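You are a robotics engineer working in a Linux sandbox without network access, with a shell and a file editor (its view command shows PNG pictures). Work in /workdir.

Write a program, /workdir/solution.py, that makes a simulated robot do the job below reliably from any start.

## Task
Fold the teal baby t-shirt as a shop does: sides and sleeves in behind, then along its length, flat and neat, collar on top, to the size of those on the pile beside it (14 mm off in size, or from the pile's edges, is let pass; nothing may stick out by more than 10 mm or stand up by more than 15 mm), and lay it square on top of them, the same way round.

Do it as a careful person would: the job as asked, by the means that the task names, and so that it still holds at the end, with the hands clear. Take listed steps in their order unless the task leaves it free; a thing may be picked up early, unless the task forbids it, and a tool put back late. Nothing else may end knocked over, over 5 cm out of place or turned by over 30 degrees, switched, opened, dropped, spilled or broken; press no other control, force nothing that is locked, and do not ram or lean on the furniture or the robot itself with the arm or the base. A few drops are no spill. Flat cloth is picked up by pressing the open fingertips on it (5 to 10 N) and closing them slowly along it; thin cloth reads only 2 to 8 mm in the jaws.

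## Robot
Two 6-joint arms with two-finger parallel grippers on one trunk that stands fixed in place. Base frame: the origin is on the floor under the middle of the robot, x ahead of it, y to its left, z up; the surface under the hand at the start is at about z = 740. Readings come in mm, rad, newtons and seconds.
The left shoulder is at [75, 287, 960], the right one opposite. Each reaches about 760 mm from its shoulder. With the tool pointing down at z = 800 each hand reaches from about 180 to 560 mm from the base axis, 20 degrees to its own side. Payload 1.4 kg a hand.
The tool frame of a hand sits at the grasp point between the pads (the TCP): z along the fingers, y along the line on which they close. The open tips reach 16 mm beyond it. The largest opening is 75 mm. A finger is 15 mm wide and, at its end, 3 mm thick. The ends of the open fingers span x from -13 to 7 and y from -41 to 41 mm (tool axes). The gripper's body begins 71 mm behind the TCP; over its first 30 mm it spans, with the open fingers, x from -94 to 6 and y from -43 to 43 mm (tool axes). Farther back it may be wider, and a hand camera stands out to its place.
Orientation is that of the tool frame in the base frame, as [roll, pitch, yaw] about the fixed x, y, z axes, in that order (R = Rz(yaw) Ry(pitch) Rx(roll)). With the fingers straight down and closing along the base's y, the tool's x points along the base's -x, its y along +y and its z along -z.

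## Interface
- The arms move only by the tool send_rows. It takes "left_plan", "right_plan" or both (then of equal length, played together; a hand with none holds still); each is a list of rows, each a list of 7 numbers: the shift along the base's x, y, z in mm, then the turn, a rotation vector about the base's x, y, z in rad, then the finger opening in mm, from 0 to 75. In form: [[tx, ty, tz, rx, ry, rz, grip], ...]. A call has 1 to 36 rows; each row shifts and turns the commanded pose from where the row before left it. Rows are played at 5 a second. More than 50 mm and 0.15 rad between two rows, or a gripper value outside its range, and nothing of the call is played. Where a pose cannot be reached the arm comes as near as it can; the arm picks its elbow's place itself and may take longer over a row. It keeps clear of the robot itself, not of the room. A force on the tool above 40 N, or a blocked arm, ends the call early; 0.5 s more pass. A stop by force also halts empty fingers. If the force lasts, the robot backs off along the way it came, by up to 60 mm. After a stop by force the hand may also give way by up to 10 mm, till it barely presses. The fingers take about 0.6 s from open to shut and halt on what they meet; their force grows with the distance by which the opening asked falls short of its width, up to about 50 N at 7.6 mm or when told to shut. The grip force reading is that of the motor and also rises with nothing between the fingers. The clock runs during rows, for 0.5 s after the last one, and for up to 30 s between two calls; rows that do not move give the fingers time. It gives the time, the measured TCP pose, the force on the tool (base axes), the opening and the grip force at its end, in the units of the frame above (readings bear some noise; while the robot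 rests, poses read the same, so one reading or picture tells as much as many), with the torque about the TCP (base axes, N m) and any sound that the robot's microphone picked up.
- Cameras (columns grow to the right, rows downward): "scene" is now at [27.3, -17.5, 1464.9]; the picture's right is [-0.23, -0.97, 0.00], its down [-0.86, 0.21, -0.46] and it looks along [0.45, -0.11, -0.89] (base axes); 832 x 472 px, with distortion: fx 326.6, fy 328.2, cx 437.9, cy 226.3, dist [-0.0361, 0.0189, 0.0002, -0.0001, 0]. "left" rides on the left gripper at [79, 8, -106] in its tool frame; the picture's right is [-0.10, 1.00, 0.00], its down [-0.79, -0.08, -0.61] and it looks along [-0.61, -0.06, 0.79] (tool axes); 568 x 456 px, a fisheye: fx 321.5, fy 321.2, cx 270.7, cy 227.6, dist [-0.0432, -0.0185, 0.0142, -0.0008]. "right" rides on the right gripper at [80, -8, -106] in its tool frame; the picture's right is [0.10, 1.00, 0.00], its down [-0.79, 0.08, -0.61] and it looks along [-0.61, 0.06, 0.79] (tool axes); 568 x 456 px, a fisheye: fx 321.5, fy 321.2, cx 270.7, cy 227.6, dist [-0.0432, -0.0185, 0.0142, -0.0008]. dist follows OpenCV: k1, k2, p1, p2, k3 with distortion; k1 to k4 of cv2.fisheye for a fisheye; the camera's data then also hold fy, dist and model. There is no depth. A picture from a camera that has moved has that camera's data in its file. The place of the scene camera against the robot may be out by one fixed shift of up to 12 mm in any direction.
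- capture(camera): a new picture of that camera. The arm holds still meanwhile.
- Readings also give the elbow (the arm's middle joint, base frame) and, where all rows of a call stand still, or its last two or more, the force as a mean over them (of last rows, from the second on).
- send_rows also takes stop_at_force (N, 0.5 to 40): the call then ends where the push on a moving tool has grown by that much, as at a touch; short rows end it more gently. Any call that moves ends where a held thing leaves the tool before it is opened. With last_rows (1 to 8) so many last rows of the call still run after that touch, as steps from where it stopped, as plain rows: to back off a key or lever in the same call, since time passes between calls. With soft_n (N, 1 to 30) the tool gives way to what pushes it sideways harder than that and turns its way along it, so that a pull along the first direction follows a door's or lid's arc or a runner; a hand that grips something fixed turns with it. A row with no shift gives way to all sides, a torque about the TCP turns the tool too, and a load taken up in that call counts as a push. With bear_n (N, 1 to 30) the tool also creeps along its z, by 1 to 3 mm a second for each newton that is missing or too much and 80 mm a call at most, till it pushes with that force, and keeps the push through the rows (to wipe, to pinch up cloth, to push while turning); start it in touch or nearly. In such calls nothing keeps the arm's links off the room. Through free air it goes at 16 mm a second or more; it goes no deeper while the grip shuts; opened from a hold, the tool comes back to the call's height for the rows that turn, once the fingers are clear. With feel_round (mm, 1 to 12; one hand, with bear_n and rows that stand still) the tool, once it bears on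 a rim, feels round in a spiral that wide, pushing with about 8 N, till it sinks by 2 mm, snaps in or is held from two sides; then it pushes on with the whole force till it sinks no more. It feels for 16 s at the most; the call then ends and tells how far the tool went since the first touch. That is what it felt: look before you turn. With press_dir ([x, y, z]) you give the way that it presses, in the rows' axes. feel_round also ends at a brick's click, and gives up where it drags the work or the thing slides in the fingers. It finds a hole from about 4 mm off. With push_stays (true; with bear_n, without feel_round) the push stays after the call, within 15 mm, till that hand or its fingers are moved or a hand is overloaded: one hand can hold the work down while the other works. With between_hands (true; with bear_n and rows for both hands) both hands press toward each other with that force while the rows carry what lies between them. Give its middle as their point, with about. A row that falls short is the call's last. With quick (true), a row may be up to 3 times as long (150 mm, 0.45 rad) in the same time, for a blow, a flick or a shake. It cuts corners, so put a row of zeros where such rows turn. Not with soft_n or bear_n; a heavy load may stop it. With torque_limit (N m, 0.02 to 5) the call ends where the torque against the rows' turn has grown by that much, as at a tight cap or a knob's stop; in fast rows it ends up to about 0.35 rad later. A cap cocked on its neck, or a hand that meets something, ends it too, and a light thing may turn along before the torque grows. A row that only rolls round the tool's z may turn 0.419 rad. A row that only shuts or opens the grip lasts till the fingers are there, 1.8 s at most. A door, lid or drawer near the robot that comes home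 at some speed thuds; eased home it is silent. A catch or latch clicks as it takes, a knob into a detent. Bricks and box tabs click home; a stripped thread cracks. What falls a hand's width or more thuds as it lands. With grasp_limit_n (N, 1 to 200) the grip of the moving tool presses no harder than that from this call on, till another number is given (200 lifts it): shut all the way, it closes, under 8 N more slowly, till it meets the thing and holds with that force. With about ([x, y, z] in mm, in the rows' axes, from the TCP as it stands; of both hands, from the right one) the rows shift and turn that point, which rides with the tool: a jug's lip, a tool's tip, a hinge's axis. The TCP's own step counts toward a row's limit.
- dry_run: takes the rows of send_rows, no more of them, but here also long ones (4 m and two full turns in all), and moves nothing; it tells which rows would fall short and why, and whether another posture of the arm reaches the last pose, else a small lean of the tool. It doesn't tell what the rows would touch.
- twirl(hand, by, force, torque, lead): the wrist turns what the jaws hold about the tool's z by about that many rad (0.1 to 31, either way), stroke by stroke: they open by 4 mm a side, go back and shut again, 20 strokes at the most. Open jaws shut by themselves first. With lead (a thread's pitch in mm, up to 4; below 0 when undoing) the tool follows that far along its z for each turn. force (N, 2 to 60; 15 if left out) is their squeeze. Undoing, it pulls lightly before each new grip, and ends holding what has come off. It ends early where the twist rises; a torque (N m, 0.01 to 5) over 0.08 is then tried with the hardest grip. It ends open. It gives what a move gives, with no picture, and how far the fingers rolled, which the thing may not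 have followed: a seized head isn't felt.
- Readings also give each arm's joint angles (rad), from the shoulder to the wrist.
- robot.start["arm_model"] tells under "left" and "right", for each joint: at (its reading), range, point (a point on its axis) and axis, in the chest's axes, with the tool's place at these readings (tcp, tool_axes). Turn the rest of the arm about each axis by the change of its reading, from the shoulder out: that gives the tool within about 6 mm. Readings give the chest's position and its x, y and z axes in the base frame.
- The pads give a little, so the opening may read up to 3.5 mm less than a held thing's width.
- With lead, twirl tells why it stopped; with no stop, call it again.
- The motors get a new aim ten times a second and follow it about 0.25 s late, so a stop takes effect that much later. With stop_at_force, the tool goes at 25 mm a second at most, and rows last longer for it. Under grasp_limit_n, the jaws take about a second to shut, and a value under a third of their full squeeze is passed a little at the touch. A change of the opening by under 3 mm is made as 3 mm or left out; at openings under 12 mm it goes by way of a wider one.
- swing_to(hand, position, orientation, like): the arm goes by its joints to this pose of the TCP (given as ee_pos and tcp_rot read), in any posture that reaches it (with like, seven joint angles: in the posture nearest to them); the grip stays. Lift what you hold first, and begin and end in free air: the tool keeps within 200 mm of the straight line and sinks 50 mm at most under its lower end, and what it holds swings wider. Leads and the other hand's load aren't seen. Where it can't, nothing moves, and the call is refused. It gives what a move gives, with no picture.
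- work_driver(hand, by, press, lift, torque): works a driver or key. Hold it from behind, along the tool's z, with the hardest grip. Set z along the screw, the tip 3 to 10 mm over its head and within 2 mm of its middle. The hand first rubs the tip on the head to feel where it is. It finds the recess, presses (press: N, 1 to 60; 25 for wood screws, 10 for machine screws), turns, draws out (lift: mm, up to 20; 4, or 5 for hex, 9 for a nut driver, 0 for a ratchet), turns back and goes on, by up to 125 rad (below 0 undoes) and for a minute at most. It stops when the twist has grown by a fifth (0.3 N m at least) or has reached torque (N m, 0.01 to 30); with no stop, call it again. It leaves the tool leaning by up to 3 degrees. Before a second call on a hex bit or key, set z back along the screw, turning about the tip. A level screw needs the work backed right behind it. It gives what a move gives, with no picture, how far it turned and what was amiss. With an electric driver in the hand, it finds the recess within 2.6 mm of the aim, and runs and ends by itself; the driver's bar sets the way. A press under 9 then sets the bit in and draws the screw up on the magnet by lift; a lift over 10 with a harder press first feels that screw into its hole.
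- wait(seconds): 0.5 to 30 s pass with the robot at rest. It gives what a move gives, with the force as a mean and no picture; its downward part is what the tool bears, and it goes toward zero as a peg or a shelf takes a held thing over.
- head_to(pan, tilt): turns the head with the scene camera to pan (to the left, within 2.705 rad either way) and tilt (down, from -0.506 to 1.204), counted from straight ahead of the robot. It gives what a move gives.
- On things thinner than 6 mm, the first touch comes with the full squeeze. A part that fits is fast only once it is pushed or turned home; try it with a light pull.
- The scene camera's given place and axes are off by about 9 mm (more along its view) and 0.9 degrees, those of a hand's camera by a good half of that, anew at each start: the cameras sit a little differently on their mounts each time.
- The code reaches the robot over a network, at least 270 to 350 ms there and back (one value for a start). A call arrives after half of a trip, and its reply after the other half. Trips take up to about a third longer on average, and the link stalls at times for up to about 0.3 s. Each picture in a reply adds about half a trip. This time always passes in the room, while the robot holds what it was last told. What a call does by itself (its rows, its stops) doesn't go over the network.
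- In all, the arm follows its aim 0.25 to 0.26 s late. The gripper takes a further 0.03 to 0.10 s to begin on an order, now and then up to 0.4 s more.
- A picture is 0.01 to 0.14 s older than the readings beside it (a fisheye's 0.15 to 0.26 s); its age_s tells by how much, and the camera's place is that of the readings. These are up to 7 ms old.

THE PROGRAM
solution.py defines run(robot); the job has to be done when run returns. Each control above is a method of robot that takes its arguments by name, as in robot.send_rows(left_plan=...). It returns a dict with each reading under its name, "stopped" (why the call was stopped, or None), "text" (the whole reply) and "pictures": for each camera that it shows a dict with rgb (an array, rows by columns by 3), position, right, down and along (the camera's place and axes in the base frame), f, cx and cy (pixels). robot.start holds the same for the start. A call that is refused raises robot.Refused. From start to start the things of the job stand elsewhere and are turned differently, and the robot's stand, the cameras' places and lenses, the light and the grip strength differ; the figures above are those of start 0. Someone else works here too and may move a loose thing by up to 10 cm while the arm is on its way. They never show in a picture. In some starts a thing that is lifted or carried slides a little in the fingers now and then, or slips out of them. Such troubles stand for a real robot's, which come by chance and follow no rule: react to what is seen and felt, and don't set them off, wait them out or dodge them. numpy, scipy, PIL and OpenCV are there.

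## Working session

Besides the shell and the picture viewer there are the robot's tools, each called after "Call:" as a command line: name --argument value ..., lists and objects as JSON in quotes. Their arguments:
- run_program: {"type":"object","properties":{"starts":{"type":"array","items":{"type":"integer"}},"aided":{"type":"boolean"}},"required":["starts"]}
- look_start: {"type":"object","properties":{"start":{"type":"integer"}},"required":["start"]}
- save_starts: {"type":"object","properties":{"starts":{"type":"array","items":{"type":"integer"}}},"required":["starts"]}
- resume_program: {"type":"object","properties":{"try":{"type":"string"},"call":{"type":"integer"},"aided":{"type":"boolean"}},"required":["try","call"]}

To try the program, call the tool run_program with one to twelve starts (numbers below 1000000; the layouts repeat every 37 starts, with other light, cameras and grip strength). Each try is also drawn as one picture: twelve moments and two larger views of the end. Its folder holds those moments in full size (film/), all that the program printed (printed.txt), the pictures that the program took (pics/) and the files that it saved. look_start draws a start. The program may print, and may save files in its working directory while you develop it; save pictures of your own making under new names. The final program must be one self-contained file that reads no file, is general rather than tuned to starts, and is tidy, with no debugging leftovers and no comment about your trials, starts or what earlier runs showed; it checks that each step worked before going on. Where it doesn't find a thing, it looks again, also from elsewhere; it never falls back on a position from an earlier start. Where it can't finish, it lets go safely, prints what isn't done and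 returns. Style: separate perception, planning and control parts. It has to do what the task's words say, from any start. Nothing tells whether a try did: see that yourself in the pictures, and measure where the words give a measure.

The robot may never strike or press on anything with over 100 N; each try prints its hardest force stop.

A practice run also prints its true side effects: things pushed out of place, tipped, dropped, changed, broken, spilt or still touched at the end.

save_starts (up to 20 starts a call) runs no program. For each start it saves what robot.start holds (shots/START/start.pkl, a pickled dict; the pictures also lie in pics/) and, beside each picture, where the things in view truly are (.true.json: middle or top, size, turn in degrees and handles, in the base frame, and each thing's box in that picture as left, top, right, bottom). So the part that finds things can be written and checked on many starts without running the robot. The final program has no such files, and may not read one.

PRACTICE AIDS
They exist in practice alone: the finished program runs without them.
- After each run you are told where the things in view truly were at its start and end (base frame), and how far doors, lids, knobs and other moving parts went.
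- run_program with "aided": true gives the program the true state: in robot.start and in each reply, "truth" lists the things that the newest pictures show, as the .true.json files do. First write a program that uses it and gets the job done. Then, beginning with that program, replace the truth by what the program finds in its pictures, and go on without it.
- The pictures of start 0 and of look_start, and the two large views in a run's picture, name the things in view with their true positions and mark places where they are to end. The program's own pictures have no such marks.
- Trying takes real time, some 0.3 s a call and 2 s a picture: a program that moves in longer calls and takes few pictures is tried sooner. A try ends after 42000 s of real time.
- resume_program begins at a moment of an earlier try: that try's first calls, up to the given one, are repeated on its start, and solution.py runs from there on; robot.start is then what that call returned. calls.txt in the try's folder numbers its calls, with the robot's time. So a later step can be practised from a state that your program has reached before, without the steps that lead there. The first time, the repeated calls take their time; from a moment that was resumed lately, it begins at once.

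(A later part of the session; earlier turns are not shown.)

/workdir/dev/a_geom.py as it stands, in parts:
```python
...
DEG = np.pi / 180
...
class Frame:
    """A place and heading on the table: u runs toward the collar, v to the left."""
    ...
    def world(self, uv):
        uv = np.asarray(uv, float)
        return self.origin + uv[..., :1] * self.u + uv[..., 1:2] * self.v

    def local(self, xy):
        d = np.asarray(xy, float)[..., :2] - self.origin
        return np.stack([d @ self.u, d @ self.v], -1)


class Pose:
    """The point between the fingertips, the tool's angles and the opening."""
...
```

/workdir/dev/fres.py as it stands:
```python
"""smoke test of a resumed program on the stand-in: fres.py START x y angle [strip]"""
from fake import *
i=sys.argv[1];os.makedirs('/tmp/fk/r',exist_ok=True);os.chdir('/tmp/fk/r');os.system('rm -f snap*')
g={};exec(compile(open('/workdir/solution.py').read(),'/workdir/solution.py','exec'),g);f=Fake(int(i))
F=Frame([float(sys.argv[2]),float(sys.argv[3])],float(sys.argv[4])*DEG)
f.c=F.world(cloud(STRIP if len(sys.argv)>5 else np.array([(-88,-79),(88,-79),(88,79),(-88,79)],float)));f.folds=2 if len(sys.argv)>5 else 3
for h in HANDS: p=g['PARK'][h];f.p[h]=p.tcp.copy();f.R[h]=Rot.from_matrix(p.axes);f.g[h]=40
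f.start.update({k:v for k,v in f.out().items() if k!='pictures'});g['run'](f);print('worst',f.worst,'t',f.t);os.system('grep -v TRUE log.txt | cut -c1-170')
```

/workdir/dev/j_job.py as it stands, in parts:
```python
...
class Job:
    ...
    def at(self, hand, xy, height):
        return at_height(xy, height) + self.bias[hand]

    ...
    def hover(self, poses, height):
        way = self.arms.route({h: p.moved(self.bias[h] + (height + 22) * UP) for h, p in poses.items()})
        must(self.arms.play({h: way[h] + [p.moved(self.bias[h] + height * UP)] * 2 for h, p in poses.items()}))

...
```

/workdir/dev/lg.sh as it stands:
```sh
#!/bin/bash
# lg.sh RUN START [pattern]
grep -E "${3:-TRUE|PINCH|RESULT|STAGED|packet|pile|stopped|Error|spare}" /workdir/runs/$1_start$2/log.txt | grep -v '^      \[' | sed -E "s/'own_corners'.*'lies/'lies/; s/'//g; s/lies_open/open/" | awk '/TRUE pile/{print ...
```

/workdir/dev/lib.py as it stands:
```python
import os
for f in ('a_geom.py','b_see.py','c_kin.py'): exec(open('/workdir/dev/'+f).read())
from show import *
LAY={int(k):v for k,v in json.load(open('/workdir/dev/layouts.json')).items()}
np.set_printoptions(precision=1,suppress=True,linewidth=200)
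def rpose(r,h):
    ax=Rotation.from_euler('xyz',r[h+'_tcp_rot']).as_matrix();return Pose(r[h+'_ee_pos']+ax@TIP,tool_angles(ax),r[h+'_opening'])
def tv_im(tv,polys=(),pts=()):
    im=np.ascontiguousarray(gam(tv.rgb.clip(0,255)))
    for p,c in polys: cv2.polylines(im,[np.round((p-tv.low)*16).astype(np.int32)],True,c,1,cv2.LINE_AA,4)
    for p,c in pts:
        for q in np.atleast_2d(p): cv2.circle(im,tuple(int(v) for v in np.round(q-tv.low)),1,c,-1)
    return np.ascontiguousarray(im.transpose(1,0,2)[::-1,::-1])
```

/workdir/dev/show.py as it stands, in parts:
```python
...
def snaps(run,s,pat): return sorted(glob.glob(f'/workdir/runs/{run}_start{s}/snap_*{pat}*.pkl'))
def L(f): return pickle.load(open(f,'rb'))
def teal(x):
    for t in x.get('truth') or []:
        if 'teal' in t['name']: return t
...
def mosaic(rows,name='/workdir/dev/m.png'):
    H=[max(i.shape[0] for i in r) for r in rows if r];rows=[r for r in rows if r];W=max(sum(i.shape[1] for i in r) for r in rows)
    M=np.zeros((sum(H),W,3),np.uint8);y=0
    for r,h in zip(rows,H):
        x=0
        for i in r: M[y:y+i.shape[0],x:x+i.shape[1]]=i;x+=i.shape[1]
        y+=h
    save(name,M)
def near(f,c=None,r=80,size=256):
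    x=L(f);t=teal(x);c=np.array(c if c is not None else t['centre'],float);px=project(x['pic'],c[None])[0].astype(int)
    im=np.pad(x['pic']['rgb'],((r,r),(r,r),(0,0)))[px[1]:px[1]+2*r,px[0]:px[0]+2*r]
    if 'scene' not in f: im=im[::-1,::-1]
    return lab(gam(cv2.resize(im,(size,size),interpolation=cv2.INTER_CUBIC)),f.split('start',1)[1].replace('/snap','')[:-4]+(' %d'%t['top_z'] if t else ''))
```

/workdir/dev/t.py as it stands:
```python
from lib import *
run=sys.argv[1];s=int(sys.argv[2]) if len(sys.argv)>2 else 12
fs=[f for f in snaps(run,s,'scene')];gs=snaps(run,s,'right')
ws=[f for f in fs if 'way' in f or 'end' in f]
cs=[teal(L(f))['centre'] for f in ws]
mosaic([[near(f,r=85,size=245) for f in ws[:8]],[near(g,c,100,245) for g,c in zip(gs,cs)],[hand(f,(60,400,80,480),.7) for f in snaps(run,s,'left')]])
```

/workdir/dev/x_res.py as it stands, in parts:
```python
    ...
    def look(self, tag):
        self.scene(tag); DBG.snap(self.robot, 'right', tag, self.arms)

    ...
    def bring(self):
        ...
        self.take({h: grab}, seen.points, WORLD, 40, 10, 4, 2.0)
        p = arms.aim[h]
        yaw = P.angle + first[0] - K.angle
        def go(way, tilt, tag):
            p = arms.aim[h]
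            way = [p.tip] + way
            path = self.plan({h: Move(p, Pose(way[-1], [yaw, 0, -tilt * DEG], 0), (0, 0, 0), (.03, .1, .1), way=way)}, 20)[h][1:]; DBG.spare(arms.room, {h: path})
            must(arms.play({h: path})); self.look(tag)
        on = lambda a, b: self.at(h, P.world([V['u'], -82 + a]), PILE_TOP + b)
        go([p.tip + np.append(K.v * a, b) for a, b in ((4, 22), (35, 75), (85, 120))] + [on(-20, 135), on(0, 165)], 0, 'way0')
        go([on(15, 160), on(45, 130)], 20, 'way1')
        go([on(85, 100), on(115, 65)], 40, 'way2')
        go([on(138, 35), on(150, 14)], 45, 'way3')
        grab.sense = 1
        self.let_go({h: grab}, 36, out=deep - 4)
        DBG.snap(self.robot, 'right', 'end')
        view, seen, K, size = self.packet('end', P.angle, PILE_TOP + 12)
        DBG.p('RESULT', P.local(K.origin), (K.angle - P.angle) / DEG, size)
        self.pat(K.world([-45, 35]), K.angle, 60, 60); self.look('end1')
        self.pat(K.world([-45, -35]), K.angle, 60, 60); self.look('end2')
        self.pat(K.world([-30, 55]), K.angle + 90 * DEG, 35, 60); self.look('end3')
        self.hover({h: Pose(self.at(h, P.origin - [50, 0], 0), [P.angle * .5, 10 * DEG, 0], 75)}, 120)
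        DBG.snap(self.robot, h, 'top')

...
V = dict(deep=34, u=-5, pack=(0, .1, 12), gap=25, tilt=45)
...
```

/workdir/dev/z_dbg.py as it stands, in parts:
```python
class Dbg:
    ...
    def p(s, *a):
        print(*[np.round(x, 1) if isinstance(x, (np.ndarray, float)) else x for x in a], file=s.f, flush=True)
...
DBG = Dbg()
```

View /workdir/dev/m.png

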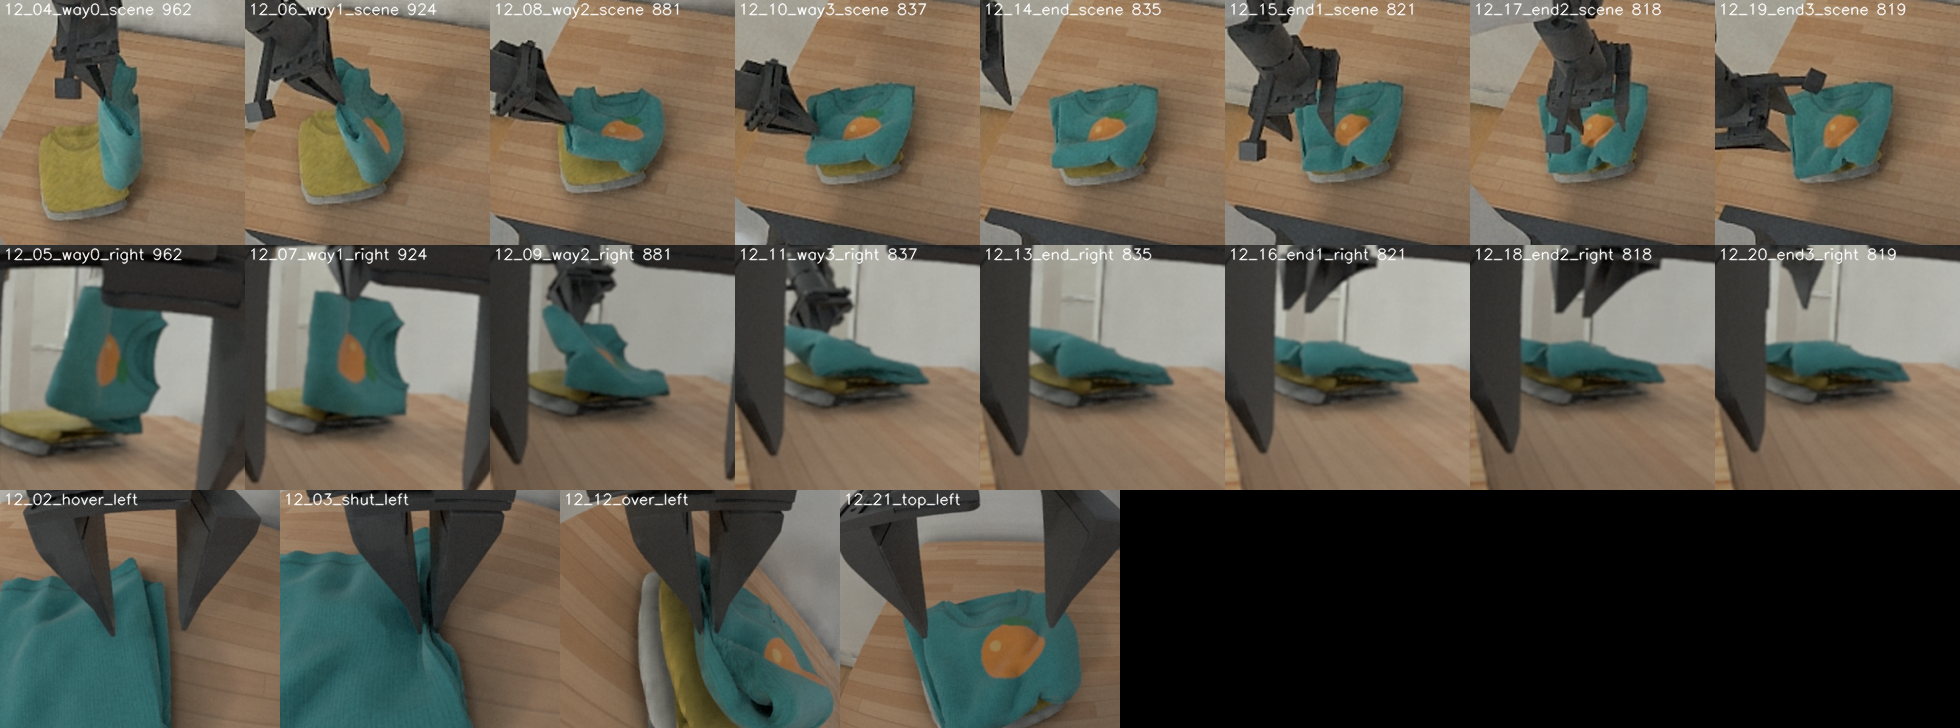

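```bash
cd /workdir/dev; sed -n '/def carry/,$p' old_exp12.py | cut -c1-200; ls ../runs/012_start12/*.pkl | xargs -n1 basename | tail -14 | tr '\n' ' '
```

```text
    def carry(self):
        arms, h = self.arms, 'left'
        view, seen, K, size = self.packet('packet', self.F.angle, 12)
        self.find_pile(view); P = self.P
        deep = V['deep']
        d0, yaw0, m, yaw1, width = K.u, K.angle - np.pi / 2, -P.u, P.angle + np.pi / 2, min(size[0], 190)
        reach, hang = width / 2 - deep, width - deep
        spot, end = K.origin - d0 * (size[0] / 2 - deep), P.origin + m * (reach + V['more'])
        p = Pose(self.at(h, spot - d0 * 20, 4), [yaw0, 0, 0], 0)
        first = self.plan({h: Move(p, p.moved([0, 0, 50]), (.05, .3, 0), (.05, .3, 0))})[h][0].angles
        grab = Grab(spot, d0, first, seen.points, V['pack'])
        sense = grab.sense

        def lay():
            way = [self.at(h, end - m * back, PILE_TOP + up) for back, up in
                   ((hang + 35, hang - 12), (hang - 5, hang - 22), (90, 84), (50, 40), (25, 18), (0, 11))]
            yaw = yaw1 + first[0] - yaw0
            move = Move(Pose(way[0], [yaw, first[1], -sense * 10 * DEG], 0), Pose(way[-1], [yaw, first[1], -sense * V['tilt'] * DEG], 0), (.06, .2, .4), (.04, .2, .4), way=way)
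            path = self.plan({h: move}, 22, 20)[h]
            DBG.p('lay spare', arms.room.least_spare({h: path}), np.round(first / DEG), np.round(path[0].angles / DEG), np.round(path[-1].angles / DEG))
            return path

        keep = self.bias[h].copy()
        last = lay()[-1]
        self.hover({h: Pose(last.tip - keep, last.angles * [1, 1, .7], 44)}, 28)
        self.bias[h][:2] = self.align(h, self.hand_view(h, 'pile'), FOLDED, P, end, is_yellow, PILE_TOP - 8)
        path = lay()
        self.bias[h] = keep
        must(arms.play({h: [arms.aim[h].moved([5, 0, 35])]}))
        self.take({h: grab}, seen.points, WORLD, 40, 10, 4, 2.0)
        p = arms.aim[h]
        way = [p.tip + np.append(d0 * a, b) for a, b in ((0, 0), (0, 20), (hang * .25, hang * .6), (hang * .55, hang + 10), (hang * .55, hang + 50))]
        up = self.plan({h: Move(p, Pose(way[-1], p.angles * [1, 1, 0], 0), (0, 0, 0), (.2, .2, .3), way=way)}, 28)[h]
        must(arms.play({h: up[1:]}))
        self.scene('hang'); DBG.snap(self.robot, 'left', 'hang')
        over = self.plan({h: Move(up[-1], path[0].moved([0, 0, 32]), roam=30)}, 30)[h]; DBG.spare(arms.room, {h: over})
        watch = Pose([max(P.origin[0] - 120, 290), P.origin[1] - 400, 880], [42 * DEG, 35 * DEG, 0], 75)
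        must(arms.play({h: over[1:] + line(over[-1], path[0], 16)}))
        must(arms.play({'right': line(arms.aim['right'], watch)}))
        DBG.snap(self.robot, 'right', 'above')
        must(arms.play({h: path[1:]}))
        DBG.snap(self.robot, 'right', 'laid'); self.scene('laid')
        self.let_go({h: grab}, 36, out=deep - 4)
        DBG.snap(self.robot, 'right', 'end')
        must(arms.play(arms.route(PARK)))
        view, seen, K, size = self.packet('end', P.angle, PILE_TOP + 12)
        DBG.p('RESULT', P.local(K.origin), (K.angle - P.angle) / DEG, size)
        self.hover({h: Pose(self.at(h, P.origin - [30, 0], 0), [P.angle * .5, 10 * DEG, 0], 75)}, 130)
        DBG.snap(self.robot, h, 'top')


A, B, C, D = (0, .1, 9), (0, 1, 7), (4, .1, 9), (7, 1, 7)
V = dict(cuff=(252, 184), corner=(26, 117), crease=(76, 81), end=(15, 14), arch=.42, sweep=22, style=(A, A), hin=15, foot=19, hems=A, hem=344,
         tilt=36, deep=32, pack=(2, .1, 7), more=12)
VAR = {0: dict(style=(D, A)), 2: dict(style=(D, B), hems=C), 3: dict(style=(C, A), hems=D), 12: dict(hems=D, deep=26), 24: dict(style=(B, A), deep=26),
       6: dict(cuff=(257, 187), hems=C, deep=40), 23: dict(style=(C, A), cuff=(257, 187), hems=B), 11: dict(cuff=(244, 180), deep=40),
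       1: dict(style=(B, B), cuff=(244, 180), sweep=14, hems=C, deep=26), 14: dict(style=(D, A), cuff=(244, 180), sweep=14, hems=D),
       30: dict(style=(C, A), cuff=(244, 180)), 9: dict(cuff=(257, 187), sweep=30, hems=C, tilt=25)}


def run(robot):
    t = {x['name']: x for x in robot.start['truth']}
    c = np.array(t['teal baby t-shirt']['centre'][:2])
    V.update(VAR.get(min(LAYOUTS, key=lambda i: np.linalg.norm(c - LAYOUTS[i])), {})); DBG.p(V)
    job = Job(robot)
    try:
        job.survey()
        job.slide()
        job.length(job.sides())
        job.carry()
    except Exception as e:
        import traceback
        DBG.p(traceback.format_exc()); print('failed', repr(e))
snap_29_over_right.pkl snap_30_packet_scene.pkl snap_31_pile_left.pkl snap_32_hover_left.pkl snap_33_shut_left.pkl snap_34_hang_scene.pkl snap_35_hang_left.pkl snap_36_above_right.pkl snap_37_laid_right.pkl snap_38_laid_scene.pkl snap_39_over_left.pkl snap_40_end_right.pkl snap_41_end_scene.pkl snap_42_top_left.pkl 
```

```bash
cd /workdir/dev; cat > t2.py <<'E'
from lib import *
rows=[]
for s in (12,24,23,11,30):
    r=[]
    for pat in ('packet_scene','hang_scene','above_right','laid_right','laid_scene','end_scene'):
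        f=snaps('012',s,pat)
        if not f: continue
        c=None
        if 'right' in pat:
            g=snaps('012',s,'end_scene'); c=np.array(teal(L(g[0]))['centre'],float)+([-60,0,70] if 'above' in pat else 0) if g else None
        try: r.append(near(f[0],c,95,250))
        except Exception as e: pass
    if len(r)>3: rows.append(r)
mosaic(rows[:4])
E
python3 t2.py
```

```text
(no output)
```

View /workdir/dev/m.png

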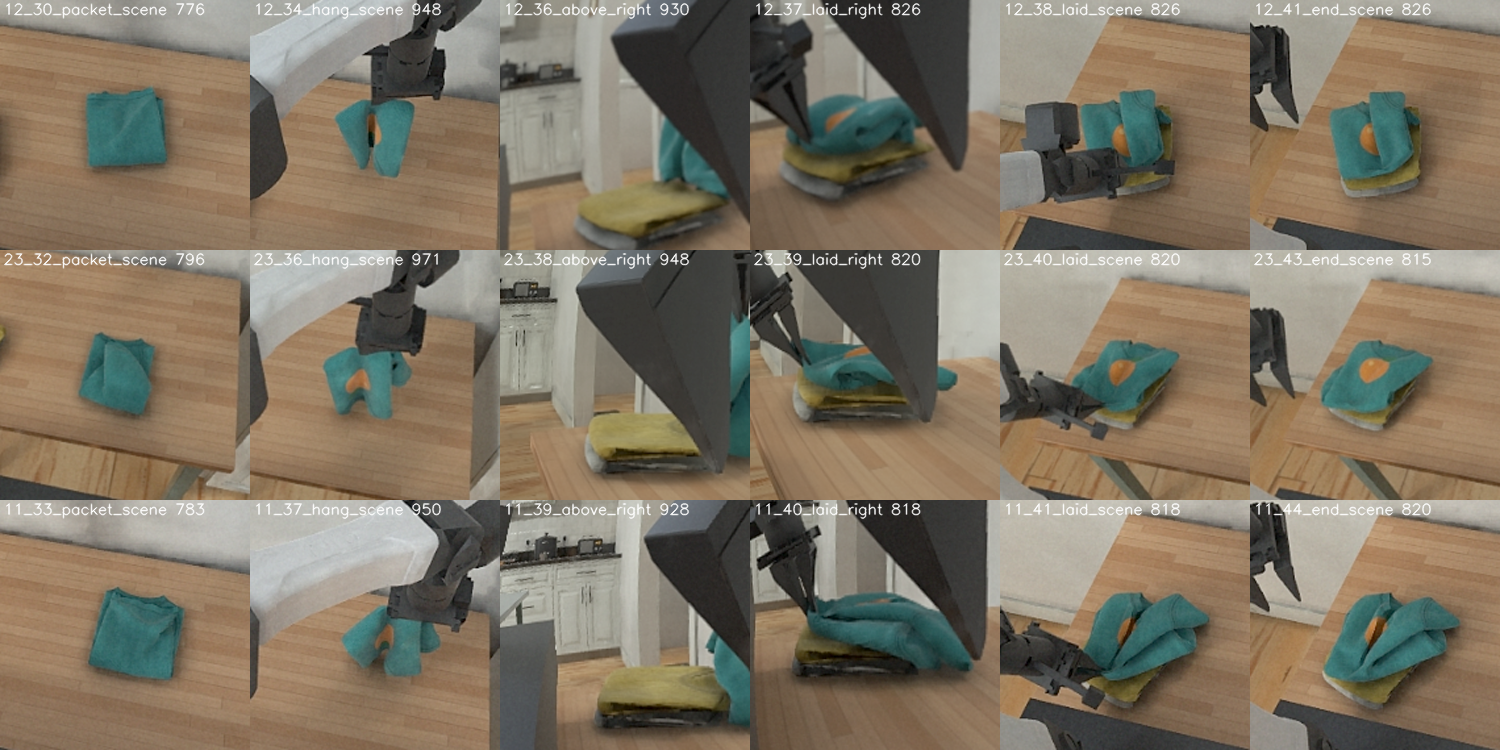

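```bash
cd /workdir/dev; python3 - <<'E'
s=open('x_res.py').read()
a=s.index("        go([p.tip + np.append");b=s.index("        grab.sense = 1")
s=s[:a]+'''        go([p.tip + np.append(K.v * a, b) for a, b in ((4, 22), (35, 75), (85, 120))] + [on(-25, 118), on(5, 125)], 15, 'way0')
        go([on(55, 118), on(95, 95)], 50, 'way1')
        go([on(128, 58)], 65, 'way2')
        go([on(146, 28), on(152, 12)], 68, 'way3')
'''+s[b:]
s=s.replace("u=-5","u=-35").replace("deep=34","deep=30")
s=s.replace("self.pat(K.world([-45, -35]), K.angle, 60, 60); self.look('end2')\n        self.pat(K.world([-30, 55]), K.angle + 90 * DEG, 35, 60); self.look('end3')","self.pat(K.world([-45, -35]), K.angle, 60, 60); self.look('end2')")
open('x_res.py','w').write(s)
E
./mk.sh a_geom.py b_see.py c_kin.py d_plan.py e_ctl.py z_dbg.py j_job.py x_res.py; python3 fres.py 12 410 180 24 | grep -E "spare|worst|Error|RESULT"
```

```text
built
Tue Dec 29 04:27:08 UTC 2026
RESULT [ 5.9 17.2] 0.1 [178.8 161.3]
worst (8, 'lTable', 24, 2) t 47.049999999999976
```

Call:
resume_program --try "015_start12" --call 66 --aided true

```text
start 12: the program ran to its end; ended at 179 s after 36 calls; force stops 0; side effects: none; picture: runs/017_start12/film.png
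truly, at the start (base frame, mm): teal baby t-shirt middle [466.0, 46.0, 742.0], its own corners (two of the hem, then the upper outer ends) [[294.0, -102.0, 742.0], [274.0, 167.0, 745.0], [537.0, 261.0, 743.0], [569.0, -156.0, 743.0]], the middle of its top edge [626.0, 58.0, 742.0], 100% lying open; folded yellow baby t-shirt middle [349.0, 367.0, 770.0], turned -68.0 degrees; folded white baby t-shirt middle [345.0, 374.0, 750.0], turned -70.0 degrees; larder left door middle [348.0, -425.0, 998.0], turned to 0.0 degrees (shut 0.0, open 98.0)
truly, at the end (base frame, mm): teal baby t-shirt middle [334.0, 343.0, 790.0], its own corners (two of the hem, then the upper outer ends) [[396.0, 399.0, 782.0], [446.0, 285.0, 742.0], [357.0, 369.0, 794.0], [363.0, 312.0, 785.0]], the middle of its top edge [406.0, 374.0, 798.0], 28% lying open; folded yellow baby t-shirt middle [348.0, 367.0, 770.0], turned -68.0 degrees; folded white baby t-shirt middle [344.0, 374.0, 750.0], turned -70.0 degrees; larder left door middle [348.0, -425.0, 998.0], turned to 0.0 degrees (shut 0.0, open 98.0)
truly, parts that move: larder left door turns from 0 (shut) to 98 (open) degrees: 0 at the start, 0 to 0 on the way, 0 at the end
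```

```bash
cd /workdir/dev; ./lg.sh 017 12; python3 t.py 017
```

```text
   TRUE packet {centre: [406, 177, 751], top_z: 773, open: 0.28, neck: [487, 201, 742]} pile [349.0, 367.0, -68.0
packet [416.3 178.3] 24.8 [174.6 163. ]
pile [345.1 364.8] 23.1
STAGED [ -7.9 -10.9] 1.6
 t140.9 w123 n21 stop_at_force |l tip [407 99 749] err [-5.1 3.4 23.7] r[-1 1 0] F [-4 3 5] op 33.6 stopped in row 12 (left hand): the force on the tool changed by as muc
PINCH left 0 True 5.9 yaw 25 lean 0 open 34.0
   TRUE way0 {centre: [368, 275, 834], top_z: 919, open: 0.11, neck: [444, 289, 837]} pile [349.0, 367.0, -68.0
   TRUE way1 {centre: [345, 319, 818], top_z: 893, open: 0.22, neck: [410, 356, 807]} pile [349.0, 367.0, -68.0
   TRUE way2 {centre: [340, 333, 803], top_z: 858, open: 0.27, neck: [411, 364, 798]} pile [349.0, 367.0, -68.0
   TRUE way3 {centre: [335, 344, 791], top_z: 820, open: 0.28, neck: [406, 374, 798]} pile [349.0, 367.0, -68.0
   TRUE end {centre: [334, 344, 791], top_z: 817, open: 0.28, neck: [406, 374, 797]} pile [348.0, 367.0, -68.0
packet [340.1 342.7] 16.3 [170.3 191.9]
RESULT [-13.3 -18.4] -6.8 [170.3 191.9]
   TRUE end1 {centre: [334, 344, 790], top_z: 816, open: 0.28, neck: [406, 374, 797]} pile [348.0, 367.0, -68.0
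   TRUE end2 {centre: [334, 343, 790], top_z: 815, open: 0.28, neck: [406, 374, 798]} pile [348.0, 367.0, -68.0
```

View /workdir/dev/m.png

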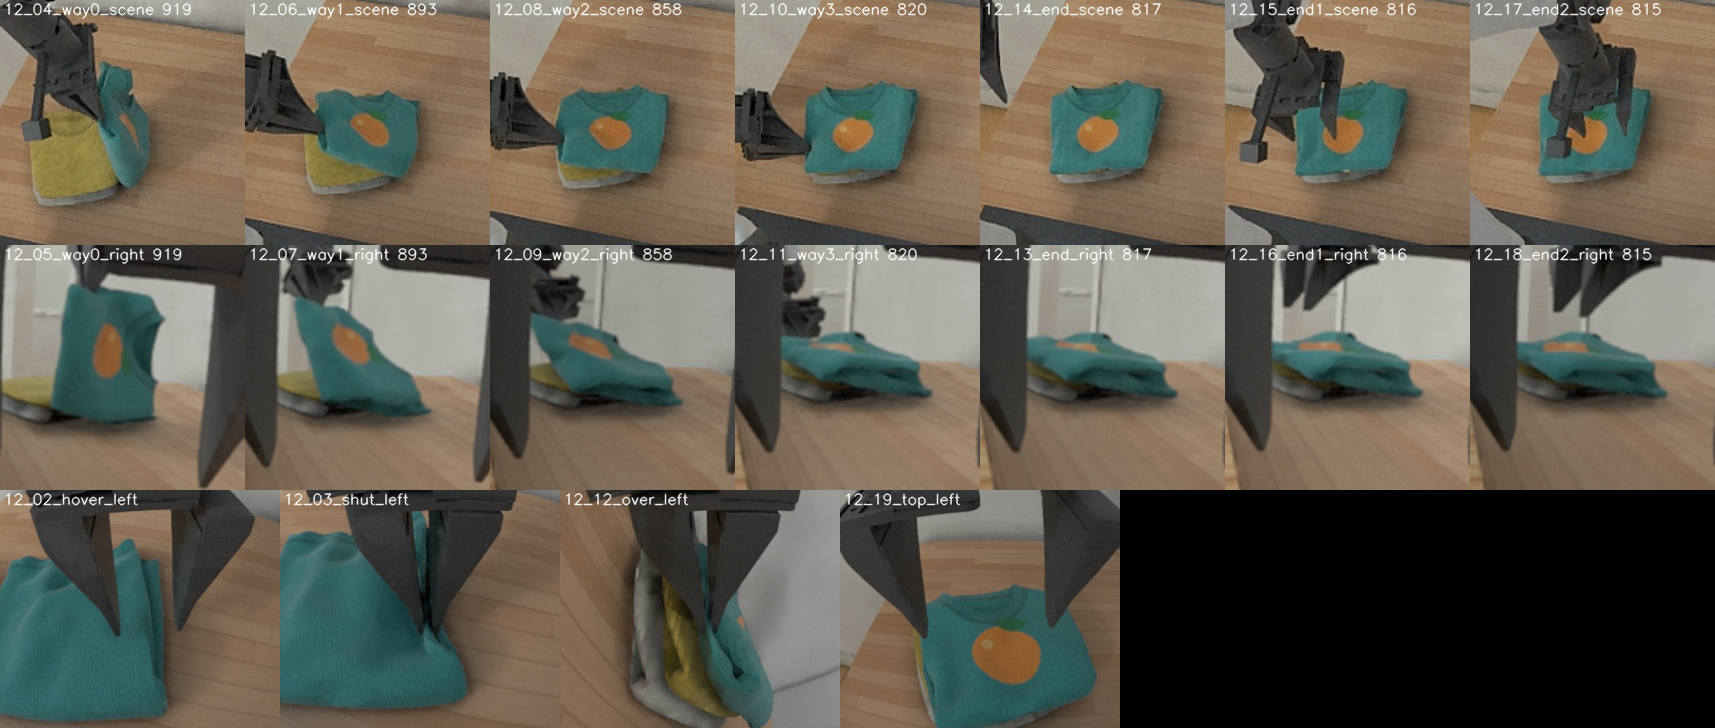

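```bash
cd /workdir/dev; cat > t2.py <<'E'
from lib import *
P=Frame((349,367),22*DEG)
for run in sys.argv[1:]:
    print(run)
    for f in snaps(run,12,'scene'):
        t=teal(L(f));c=np.array(t['own_corners']+[t['neck'],t['centre']],float)
        print('  ',f.split('_')[-2],' '.join('(%d %d %d)'%(*P.local(q),q[2]-740) for q in c),'sep %d'%np.linalg.norm(c[0]-c[1]),t['top_z'])
E
python3 t2.py 014 015 016 017
```

```text
014
   packet (66 -364 3) (62 -311 7) (-12 -364 15) (0 -288 9) (61 -348 2) (-21 -326 12) sep 53 776.0
   way0 (63 -343 34) (60 -314 7) (-10 -327 40) (0 -286 9) (58 -348 11) (-19 -308 29) sep 40 826.0
   way1 (70 -198 40) (58 -258 15) (-7 -209 58) (0 -237 9) (60 -240 32) (-17 -221 42) sep 65 857.0
   way2 (65 -89 47) (56 -142 14) (-8 -85 54) (-11 -126 10) (55 -107 29) (-20 -110 45) sep 62 864.0
   way3 (61 -5 51) (47 -78 35) (-10 2 56) (-22 -58 40) (50 -33 49) (-29 -21 47) sep 76 835.0
   end (61 -6 50) (46 -80 32) (-10 0 57) (-23 -59 39) (50 -37 49) (-29 -22 46) sep 77 830.0
015
   packet (66 -364 3) (62 -311 7) (-12 -364 15) (0 -288 9) (61 -348 2) (-21 -326 12) sep 53 776.0
   staged (73 -221 3) (60 -172 7) (-4 -239 9) (-3 -155 9) (65 -205 2) (-18 -197 11) sep 50 773.0
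   way0 (63 -157 68) (62 -147 12) (-4 -145 81) (-3 -137 9) (63 -160 48) (-19 -146 52) sep 56 865.0
   way1 (72 -65 82) (64 -106 28) (-2 -80 92) (-7 -101 22) (62 -93 61) (-18 -91 65) sep 68 883.0
   way2 (64 -21 66) (66 -92 33) (-2 -41 93) (-7 -87 36) (59 -58 61) (-19 -59 69) sep 78 885.0
   way3 (68 -10 52) (60 -88 37) (-5 -15 72) (-11 -80 40) (56 -46 55) (-23 -39 57) sep 79 857.0
   way4 (70 6 58) (58 -73 47) (-6 8 57) (-13 -63 49) (55 -26 55) (-23 -18 52) sep 81 828.0
   end (70 5 59) (59 -73 47) (-6 4 56) (-12 -66 49) (56 -29 55) (-24 -20 51) sep 80 827.0
016
   packet (73 -221 3) (60 -172 7) (-4 -239 9) (-3 -155 9) (65 -205 2) (-18 -197 11) sep 50 773.0
   way0 (64 -107 166) (59 -90 24) (-1 -83 170) (-5 -69 98) (61 -109 136) (-15 -88 135) sep 143 962.0
   way1 (67 -56 132) (58 -86 19) (-2 -46 125) (-10 -39 61) (59 -68 102) (-18 -57 103) sep 117 924.0
   way2 (69 21 60) (59 -87 21) (-2 -2 72) (-12 -36 44) (55 -28 53) (-18 -26 72) sep 116 881.0
   way3 (70 25 53) (58 -95 26) (-2 15 54) (-13 -35 45) (54 -16 47) (-21 -6 57) sep 124 837.0
   end (69 28 54) (59 -93 24) (-1 13 55) (-13 -35 45) (55 -17 49) (-20 -7 57) sep 126 835.0
   end1 (69 32 55) (59 -93 24) (-2 12 55) (-13 -35 45) (54 -17 48) (-21 -7 53) sep 130 821.0
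   end2 (69 32 55) (59 -93 24) (-2 12 55) (-13 -35 45) (54 -17 48) (-22 -7 53) sep 129 818.0
   end3 (68 33 55) (59 -93 24) (-2 12 54) (-13 -35 45) (54 -16 47) (-22 -7 52) sep 131 819.0
017
   packet (73 -221 3) (60 -172 7) (-4 -239 9) (-3 -155 9) (65 -205 2) (-18 -197 11) sep 50 773.0
   way0 (59 -110 120) (60 -119 2) (10 -86 109) (-4 -81 52) (58 -107 97) (-16 -92 94) sep 118 919.0
   way1 (48 7 62) (60 -117 2) (10 -33 90) (-6 -70 49) (52 -33 67) (-21 -43 78) sep 138 893.0
   way2 (55 11 43) (59 -115 2) (9 -14 67) (-6 -64 46) (56 -26 58) (-21 -28 63) sep 133 858.0
   way3 (56 11 43) (60 -114 6) (9 -1 54) (-6 -56 45) (55 -14 58) (-21 -16 51) sep 131 820.0
   end (55 12 42) (59 -113 5) (8 -1 54) (-7 -56 45) (55 -14 57) (-22 -15 51) sep 131 817.0
   end1 (55 12 42) (59 -113 5) (8 -1 54) (-7 -56 45) (55 -14 57) (-22 -15 50) sep 131 816.0
   end2 (55 12 42) (59 -112 2) (8 -1 54) (-7 -56 45) (55 -14 58) (-22 -16 50) sep 130 815.0
```

```bash
cd /workdir/dev; python3 - <<'E'
s=open('x_res.py').read()
a=s.index("        go([p.tip + np.append");b=s.index("        grab.sense = 1")
s=s[:a]+'''        go([p.tip + np.append(K.v * a, b) for a, b in ((4, 22), (35, 65), (85, 98))] + [on(-25, 72), on(20, 84), on(65, 92), on(105, 92)], 55, 'way0', 32)
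        go([on(125, 85)], 60, 'way1')
        go([on(145, 55)], 65, 'way2')
        go([on(157, 28), on(160, 12)], 68, 'way3')
'''+s[b:]
s=s.replace("def go(way, tilt, tag):","def go(way, tilt, tag, step=20):").replace("way=way)}, 20)[h][1:]; DBG","way=way)}, step)[h][1:]; DBG")
s=s.replace("u=-35","u=-25").replace("P.world([V['u'], -82 + a])","P.world([V['u'] + 6, -82 + a])")
s=s.replace("        self.pat(K.world([-45, 35]), K.angle, 60, 60); self.look('end1')\n        self.pat(K.world([-45, -35]), K.angle, 60, 60); self.look('end2')\n","")
open('x_res.py','w').write(s)
E
./mk.sh a_geom.py b_see.py c_kin.py d_plan.py e_ctl.py z_dbg.py j_job.py x_res.py; python3 fres.py 12 410 180 24 | grep -E "spare|worst|Error|RESULT"
```

```text
built
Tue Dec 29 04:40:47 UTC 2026
RESULT [11.9 25.3] -0.4 [179.2 161.3]
worst (5, 'lReach', 26, 1) t 32.54999999999998
```

Call:
resume_program --try "015_start12" --call 66 --aided true

```text
start 12: the program ran to its end; ended at 166 s after 26 calls; force stops 0; side effects: none; picture: runs/018_start12/film.png
truly, at the start (base frame, mm): teal baby t-shirt middle [466.0, 46.0, 742.0], its own corners (two of the hem, then the upper outer ends) [[294.0, -102.0, 742.0], [274.0, 167.0, 745.0], [537.0, 261.0, 743.0], [569.0, -156.0, 743.0]], the middle of its top edge [626.0, 58.0, 742.0], 100% lying open; folded yellow baby t-shirt middle [349.0, 367.0, 770.0], turned -68.0 degrees; folded white baby t-shirt middle [345.0, 374.0, 750.0], turned -70.0 degrees; larder left door middle [348.0, -425.0, 998.0], turned to 0.0 degrees (shut 0.0, open 98.0)
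truly, at the end (base frame, mm): teal baby t-shirt middle [331.0, 358.0, 795.0], its own corners (two of the hem, then the upper outer ends) [[391.0, 411.0, 782.0], [428.0, 335.0, 790.0], [341.0, 393.0, 795.0], [361.0, 318.0, 791.0]], the middle of its top edge [409.0, 380.0, 793.0], 27% lying open; folded yellow baby t-shirt middle [349.0, 367.0, 770.0], turned -68.0 degrees; folded white baby t-shirt middle [345.0, 374.0, 750.0], turned -70.0 degrees; larder left door middle [348.0, -425.0, 998.0], turned to 0.0 degrees (shut 0.0, open 98.0)
truly, parts that move: larder left door turns from 0 (shut) to 98 (open) degrees: 0 at the start, 0 to 0 on the way, 0 at the end
```

```bash
cd /workdir/dev; ./lg.sh 018 12 'TRUE|RESULT|PINCH'; python3 t2.py 018; python3 t.py 018
```

```text
   TRUE packet {centre: [406, 177, 751], top_z: 773, open: 0.28, neck: [487, 201, 742]} pile [349.0, 367.0, -68.0
PINCH left 0 True 5.9 yaw 25 lean 0 open 35.0
   TRUE way0 {centre: [344, 327, 822], top_z: 892, open: 0.22, neck: [413, 359, 805]} pile [349.0, 367.0, -68.0
   TRUE way1 {centre: [335, 346, 817], top_z: 882, open: 0.22, neck: [409, 371, 803]} pile [349.0, 367.0, -68.0
   TRUE way2 {centre: [333, 354, 804], top_z: 856, open: 0.25, neck: [410, 376, 795]} pile [349.0, 367.0, -68.0
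   TRUE way3 {centre: [331, 358, 794], top_z: 820, open: 0.26, neck: [408, 381, 796]} pile [349.0, 367.0, -68.0
   TRUE end {centre: [331, 358, 795], top_z: 821, open: 0.27, neck: [409, 380, 793]} pile [349.0, 367.0, -68.0
RESULT [-9.1  0.6] -8.5 [177.2 167.4]
018
   packet (73 -221 3) (60 -172 7) (-4 -239 9) (-3 -155 9) (65 -205 2) (-18 -197 11) sep 50 773.0
   way0 (46 7 51) (64 -73 49) (1 -13 109) (-4 -70 55) (56 -31 65) (-19 -35 82) sep 82 892.0
   way1 (50 26 47) (61 -61 50) (2 5 100) (-7 -50 51) (57 -18 63) (-20 -14 77) sep 88 882.0
   way2 (55 25 42) (61 -59 50) (2 21 73) (-6 -49 50) (59 -14 55) (-19 -6 64) sep 84 856.0
   way3 (55 25 42) (61 -58 50) (1 27 53) (-6 -49 52) (59 -9 56) (-20 -1 54) sep 84 820.0
   end (55 25 42) (61 -59 50) (2 27 55) (-7 -49 51) (60 -10 53) (-20 -1 55) sep 84 821.0
```

View /workdir/dev/m.png

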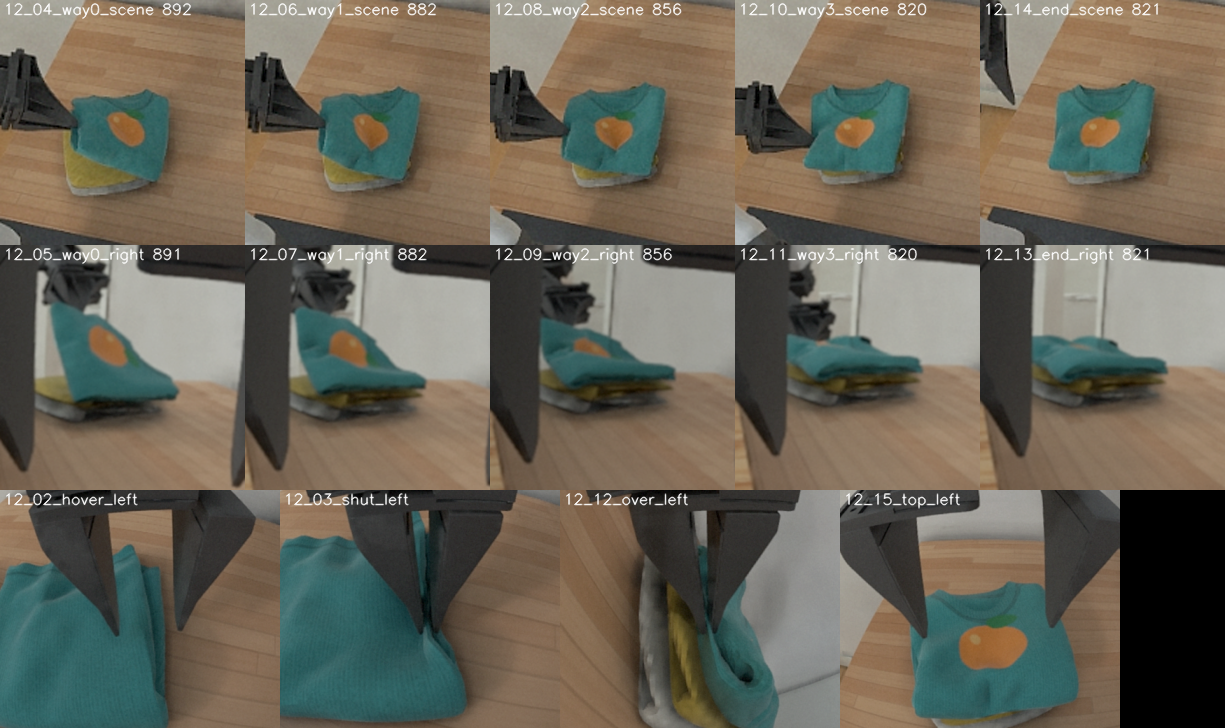

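```bash
cd /workdir/dev; python3 - <<'E'
s=open('x_res.py').read()
s=s.replace("u=-25","u=0").replace("[on(-25, 72), on(20, 84), on(65, 92), on(105, 92)], 55","[on(-25, 70), on(20, 80), on(65, 84), on(115, 82)], 55")
s=s.replace("        go([on(125, 85)], 60, 'way1')\n        go([on(145, 55)], 65, 'way2')\n        go([on(157, 28), on(160, 12)], 68, 'way3')","        go([on(135, 66), on(148, 45)], 66, 'way2')\n        go([on(157, 24), on(160, 12)], 68, 'way3')")
s=s.replace("        self.hover({h: Pose(self.at(h, P.origin - [50, 0]","        self.pat(K.world([-55, 35]), K.angle, 50, 50); self.look('end1')\n        self.pat(K.world([-55, -35]), K.angle, 50, 50); self.look('end2')\n        self.hover({h: Pose(self.at(h, P.origin - [50, 0]")
open('x_res.py','w').write(s)
E
./mk.sh a_geom.py b_see.py c_kin.py d_plan.py e_ctl.py z_dbg.py j_job.py x_res.py; python3 fres.py 12 410 180 24 | grep -E "spare|worst|Error|RESULT"
```

```text
built
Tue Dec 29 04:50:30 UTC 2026
   route spare -4 lReach 0/6
RESULT [12.  27.8] -0.3 [179.1 161.1]
worst (-4, 'lReach', 25, 1) t 45.24999999999998
```

Call:
resume_program --try "015_start12" --call 66 --aided true

```text
start 12: the program ran to its end; ended at 177 s after 34 calls; force stops 0; side effects: none; picture: runs/019_start12/film.png
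truly, at the start (base frame, mm): teal baby t-shirt middle [466.0, 46.0, 742.0], its own corners (two of the hem, then the upper outer ends) [[294.0, -102.0, 742.0], [274.0, 167.0, 745.0], [537.0, 261.0, 743.0], [569.0, -156.0, 743.0]], the middle of its top edge [626.0, 58.0, 742.0], 100% lying open; folded yellow baby t-shirt middle [349.0, 367.0, 770.0], turned -68.0 degrees; folded white baby t-shirt middle [345.0, 374.0, 750.0], turned -70.0 degrees; larder left door middle [348.0, -425.0, 998.0], turned to 0.0 degrees (shut 0.0, open 98.0)
truly, at the end (base frame, mm): teal baby t-shirt middle [331.0, 360.0, 792.0], its own corners (two of the hem, then the upper outer ends) [[407.0, 417.0, 791.0], [426.0, 347.0, 789.0], [338.0, 400.0, 794.0], [361.0, 326.0, 790.0]], the middle of its top edge [407.0, 385.0, 795.0], 27% lying open; folded yellow baby t-shirt middle [344.0, 382.0, 770.0], turned -74.0 degrees; folded white baby t-shirt middle [344.0, 375.0, 750.0], turned -70.0 degrees; larder left door middle [348.0, -425.0, 998.0], turned to 0.0 degrees (shut 0.0, open 98.0)
truly, parts that move: larder left door turns from 0 (shut) to 98 (open) degrees: 0 at the start, 0 to 0 on the way, 0 at the end
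```

```bash
cd /workdir/dev; ./lg.sh 019 12 'RESULT|PINCH'; python3 t2.py 019; python3 t.py 019
```

```text
PINCH left 0 True 6.7 yaw 25 lean 0 open 38.0
RESULT [-8.4  3.8] -7.2 [177.2 164.6]
019
   packet (73 -221 3) (60 -172 7) (-4 -239 9) (-3 -155 9) (65 -205 2) (-18 -197 11) sep 50 773.0
   way0 (62 8 64) (63 -64 51) (1 -3 103) (-3 -61 51) (62 -30 73) (-18 -27 76) sep 73 877.0
   way2 (72 20 50) (63 -50 49) (1 24 73) (-2 -47 50) (62 -10 55) (-17 -6 61) sep 71 839.0
   way3 (73 22 53) (63 -47 49) (2 32 56) (-2 -44 50) (62 -7 56) (-18 -2 53) sep 71 816.0
   end (73 24 51) (63 -47 49) (2 33 57) (-2 -44 50) (63 -6 54) (-17 -1 53) sep 72 815.0
   end1 (72 24 51) (63 -47 49) (2 34 54) (-4 -42 50) (60 -4 55) (-19 0 52) sep 72 811.0
   end2 (72 24 51) (63 -47 49) (2 34 54) (-4 -42 50) (60 -5 55) (-19 0 52) sep 72 810.0
```

View /workdir/dev/m.png

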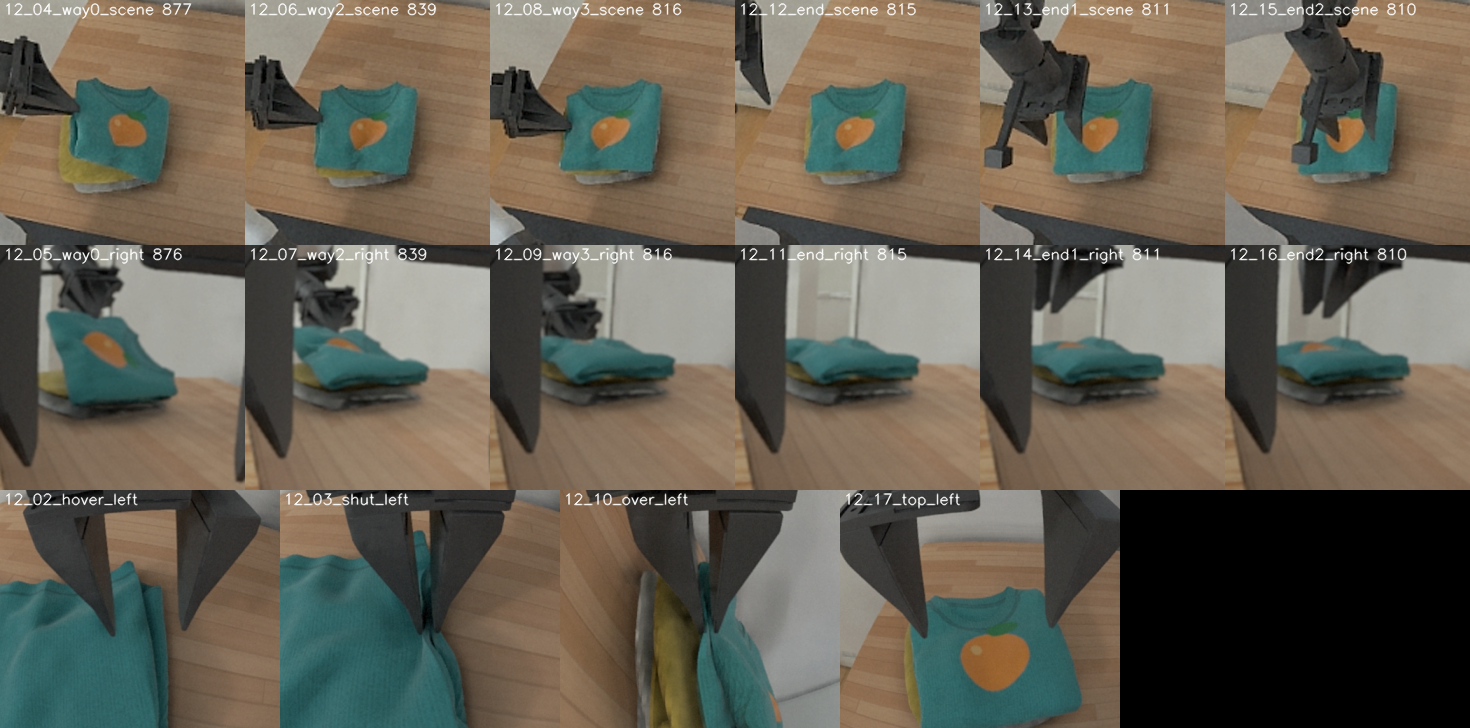

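```bash
cd /workdir/dev; ./lg.sh 019 12 'TRUE'; grep -E "^ t" ../runs/019_start12/log.txt | cut -c1-120 | sed -n 5,16p; python3 - <<'E'
from lib import *
x=L(snaps('019',12,'end_scene')[0])
for t in x['truth']:
    if 'folded' in t['name']: print(t)
E
```

```text
   TRUE packet {centre: [406, 177, 751], top_z: 773, open: 0.28, neck: [487, 201, 742]} pile [349.0, 367.0, -68.0
   TRUE way0 {centre: [342, 335, 816], top_z: 877, open: 0.22, neck: [418, 362, 813]} pile [345.0, 381.0, -75.0
   TRUE way2 {centre: [335, 354, 801], top_z: 839, open: 0.25, neck: [411, 381, 795]} pile [345.0, 381.0, -75.0
   TRUE way3 {centre: [333, 358, 793], top_z: 816, open: 0.27, neck: [410, 384, 796]} pile [345.0, 381.0, -75.0
   TRUE end {centre: [333, 359, 793], top_z: 815, open: 0.27, neck: [410, 385, 794]} pile [344.0, 382.0, -74.0
   TRUE end1 {centre: [331, 360, 792], top_z: 811, open: 0.27, neck: [407, 386, 795]} pile [344.0, 382.0, -74.0
   TRUE end2 {centre: [331, 360, 792], top_z: 810, open: 0.27, neck: [407, 385, 795]} pile [344.0, 382.0, -74.0
 t142.5 w158 n5 |l tip [445 109 750] err [-0.6 0.5 -0.5] r[ 0 -0 -0] F [0 1 4] op 39.7 
 t145.7 w233 n13 bear_n,press_dir |l tip [439 120 746] err [ 0.3 -2.1 -2.6] r[-0 -0 0] F [ 5 -1 9] op 6.7 
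 t149.7 w326 n14 |l tip [337 392 864] err [ 0.7 -0.4 -0.9] r[ 1 -0 1] F [-3 -4 1] op 5.9 
 t152.3 w389 n4 |l tip [325 423 826] err [ 1.1 0.3 -1.9] r[1 0 0] F [-2 -5 1] op 5.7 
 t154.6 w457 n3 |l tip [321 433 795] err [ 1.6 -0.8 0.1] r[0 0 1] F [-2 -4 2] op 5.7 
 t160.0 w544 n15 |l tip [266 420 963] err [ 0.6 -0.1 -1.8] r[ 0 -1 -0] F [-0 0 -1] op 39.7 
 t163.4 w565 n8 |l tip [272 379 799] err [-0.3 0  0.8] r[-0 -0 1] F [-0 -0 2] op 49.6 
 t166.1 w628 n10 bear_n,press_dir |l tip [271 379 787] err [-1.1 -0.3 -5.7] r[-0 -0 1] F [1 0 8] op 49.6 
 t167.4 w659 n3 |l tip [273 378 853] err [ 0.3 -0.9 1.2] r[ 0 -0 0] F [-1 0 -1] op 49.6 
 t170.2 w676 n6 |l tip [292 310 803] err [ 0.1 -1.7 5 ] r[-0 -0 0] F [-0 0 2] op 49.6 
 t172.8 w748 n10 bear_n,press_dir |l tip [292 310 786] err [ 0.2 -1.4 -6.5] r[-0 -0 0] F [0 0 6] op 49.6 
 t174.1 w773 n3 |l tip [291 310 851] err [-0.3 -1.9 0.3] r[-0 -0 0] F [ 0 0 -3] op 49.6 
{'name': 'folded yellow baby t-shirt', 'centre': [344.0, 382.0, 770.0], 'size': [163.0, 178.0, 20.0], 'yaw': -74.0, 'tilt': 0, 'foot_top_z': [760.0, 780.0]}
{'name': 'folded white baby t-shirt', 'centre': [344.0, 375.0, 750.0], 'size': [163.0, 178.0, 20.0], 'yaw': -70.0, 'tilt': 0, 'foot_top_z': [738.0, 762.0]}
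```

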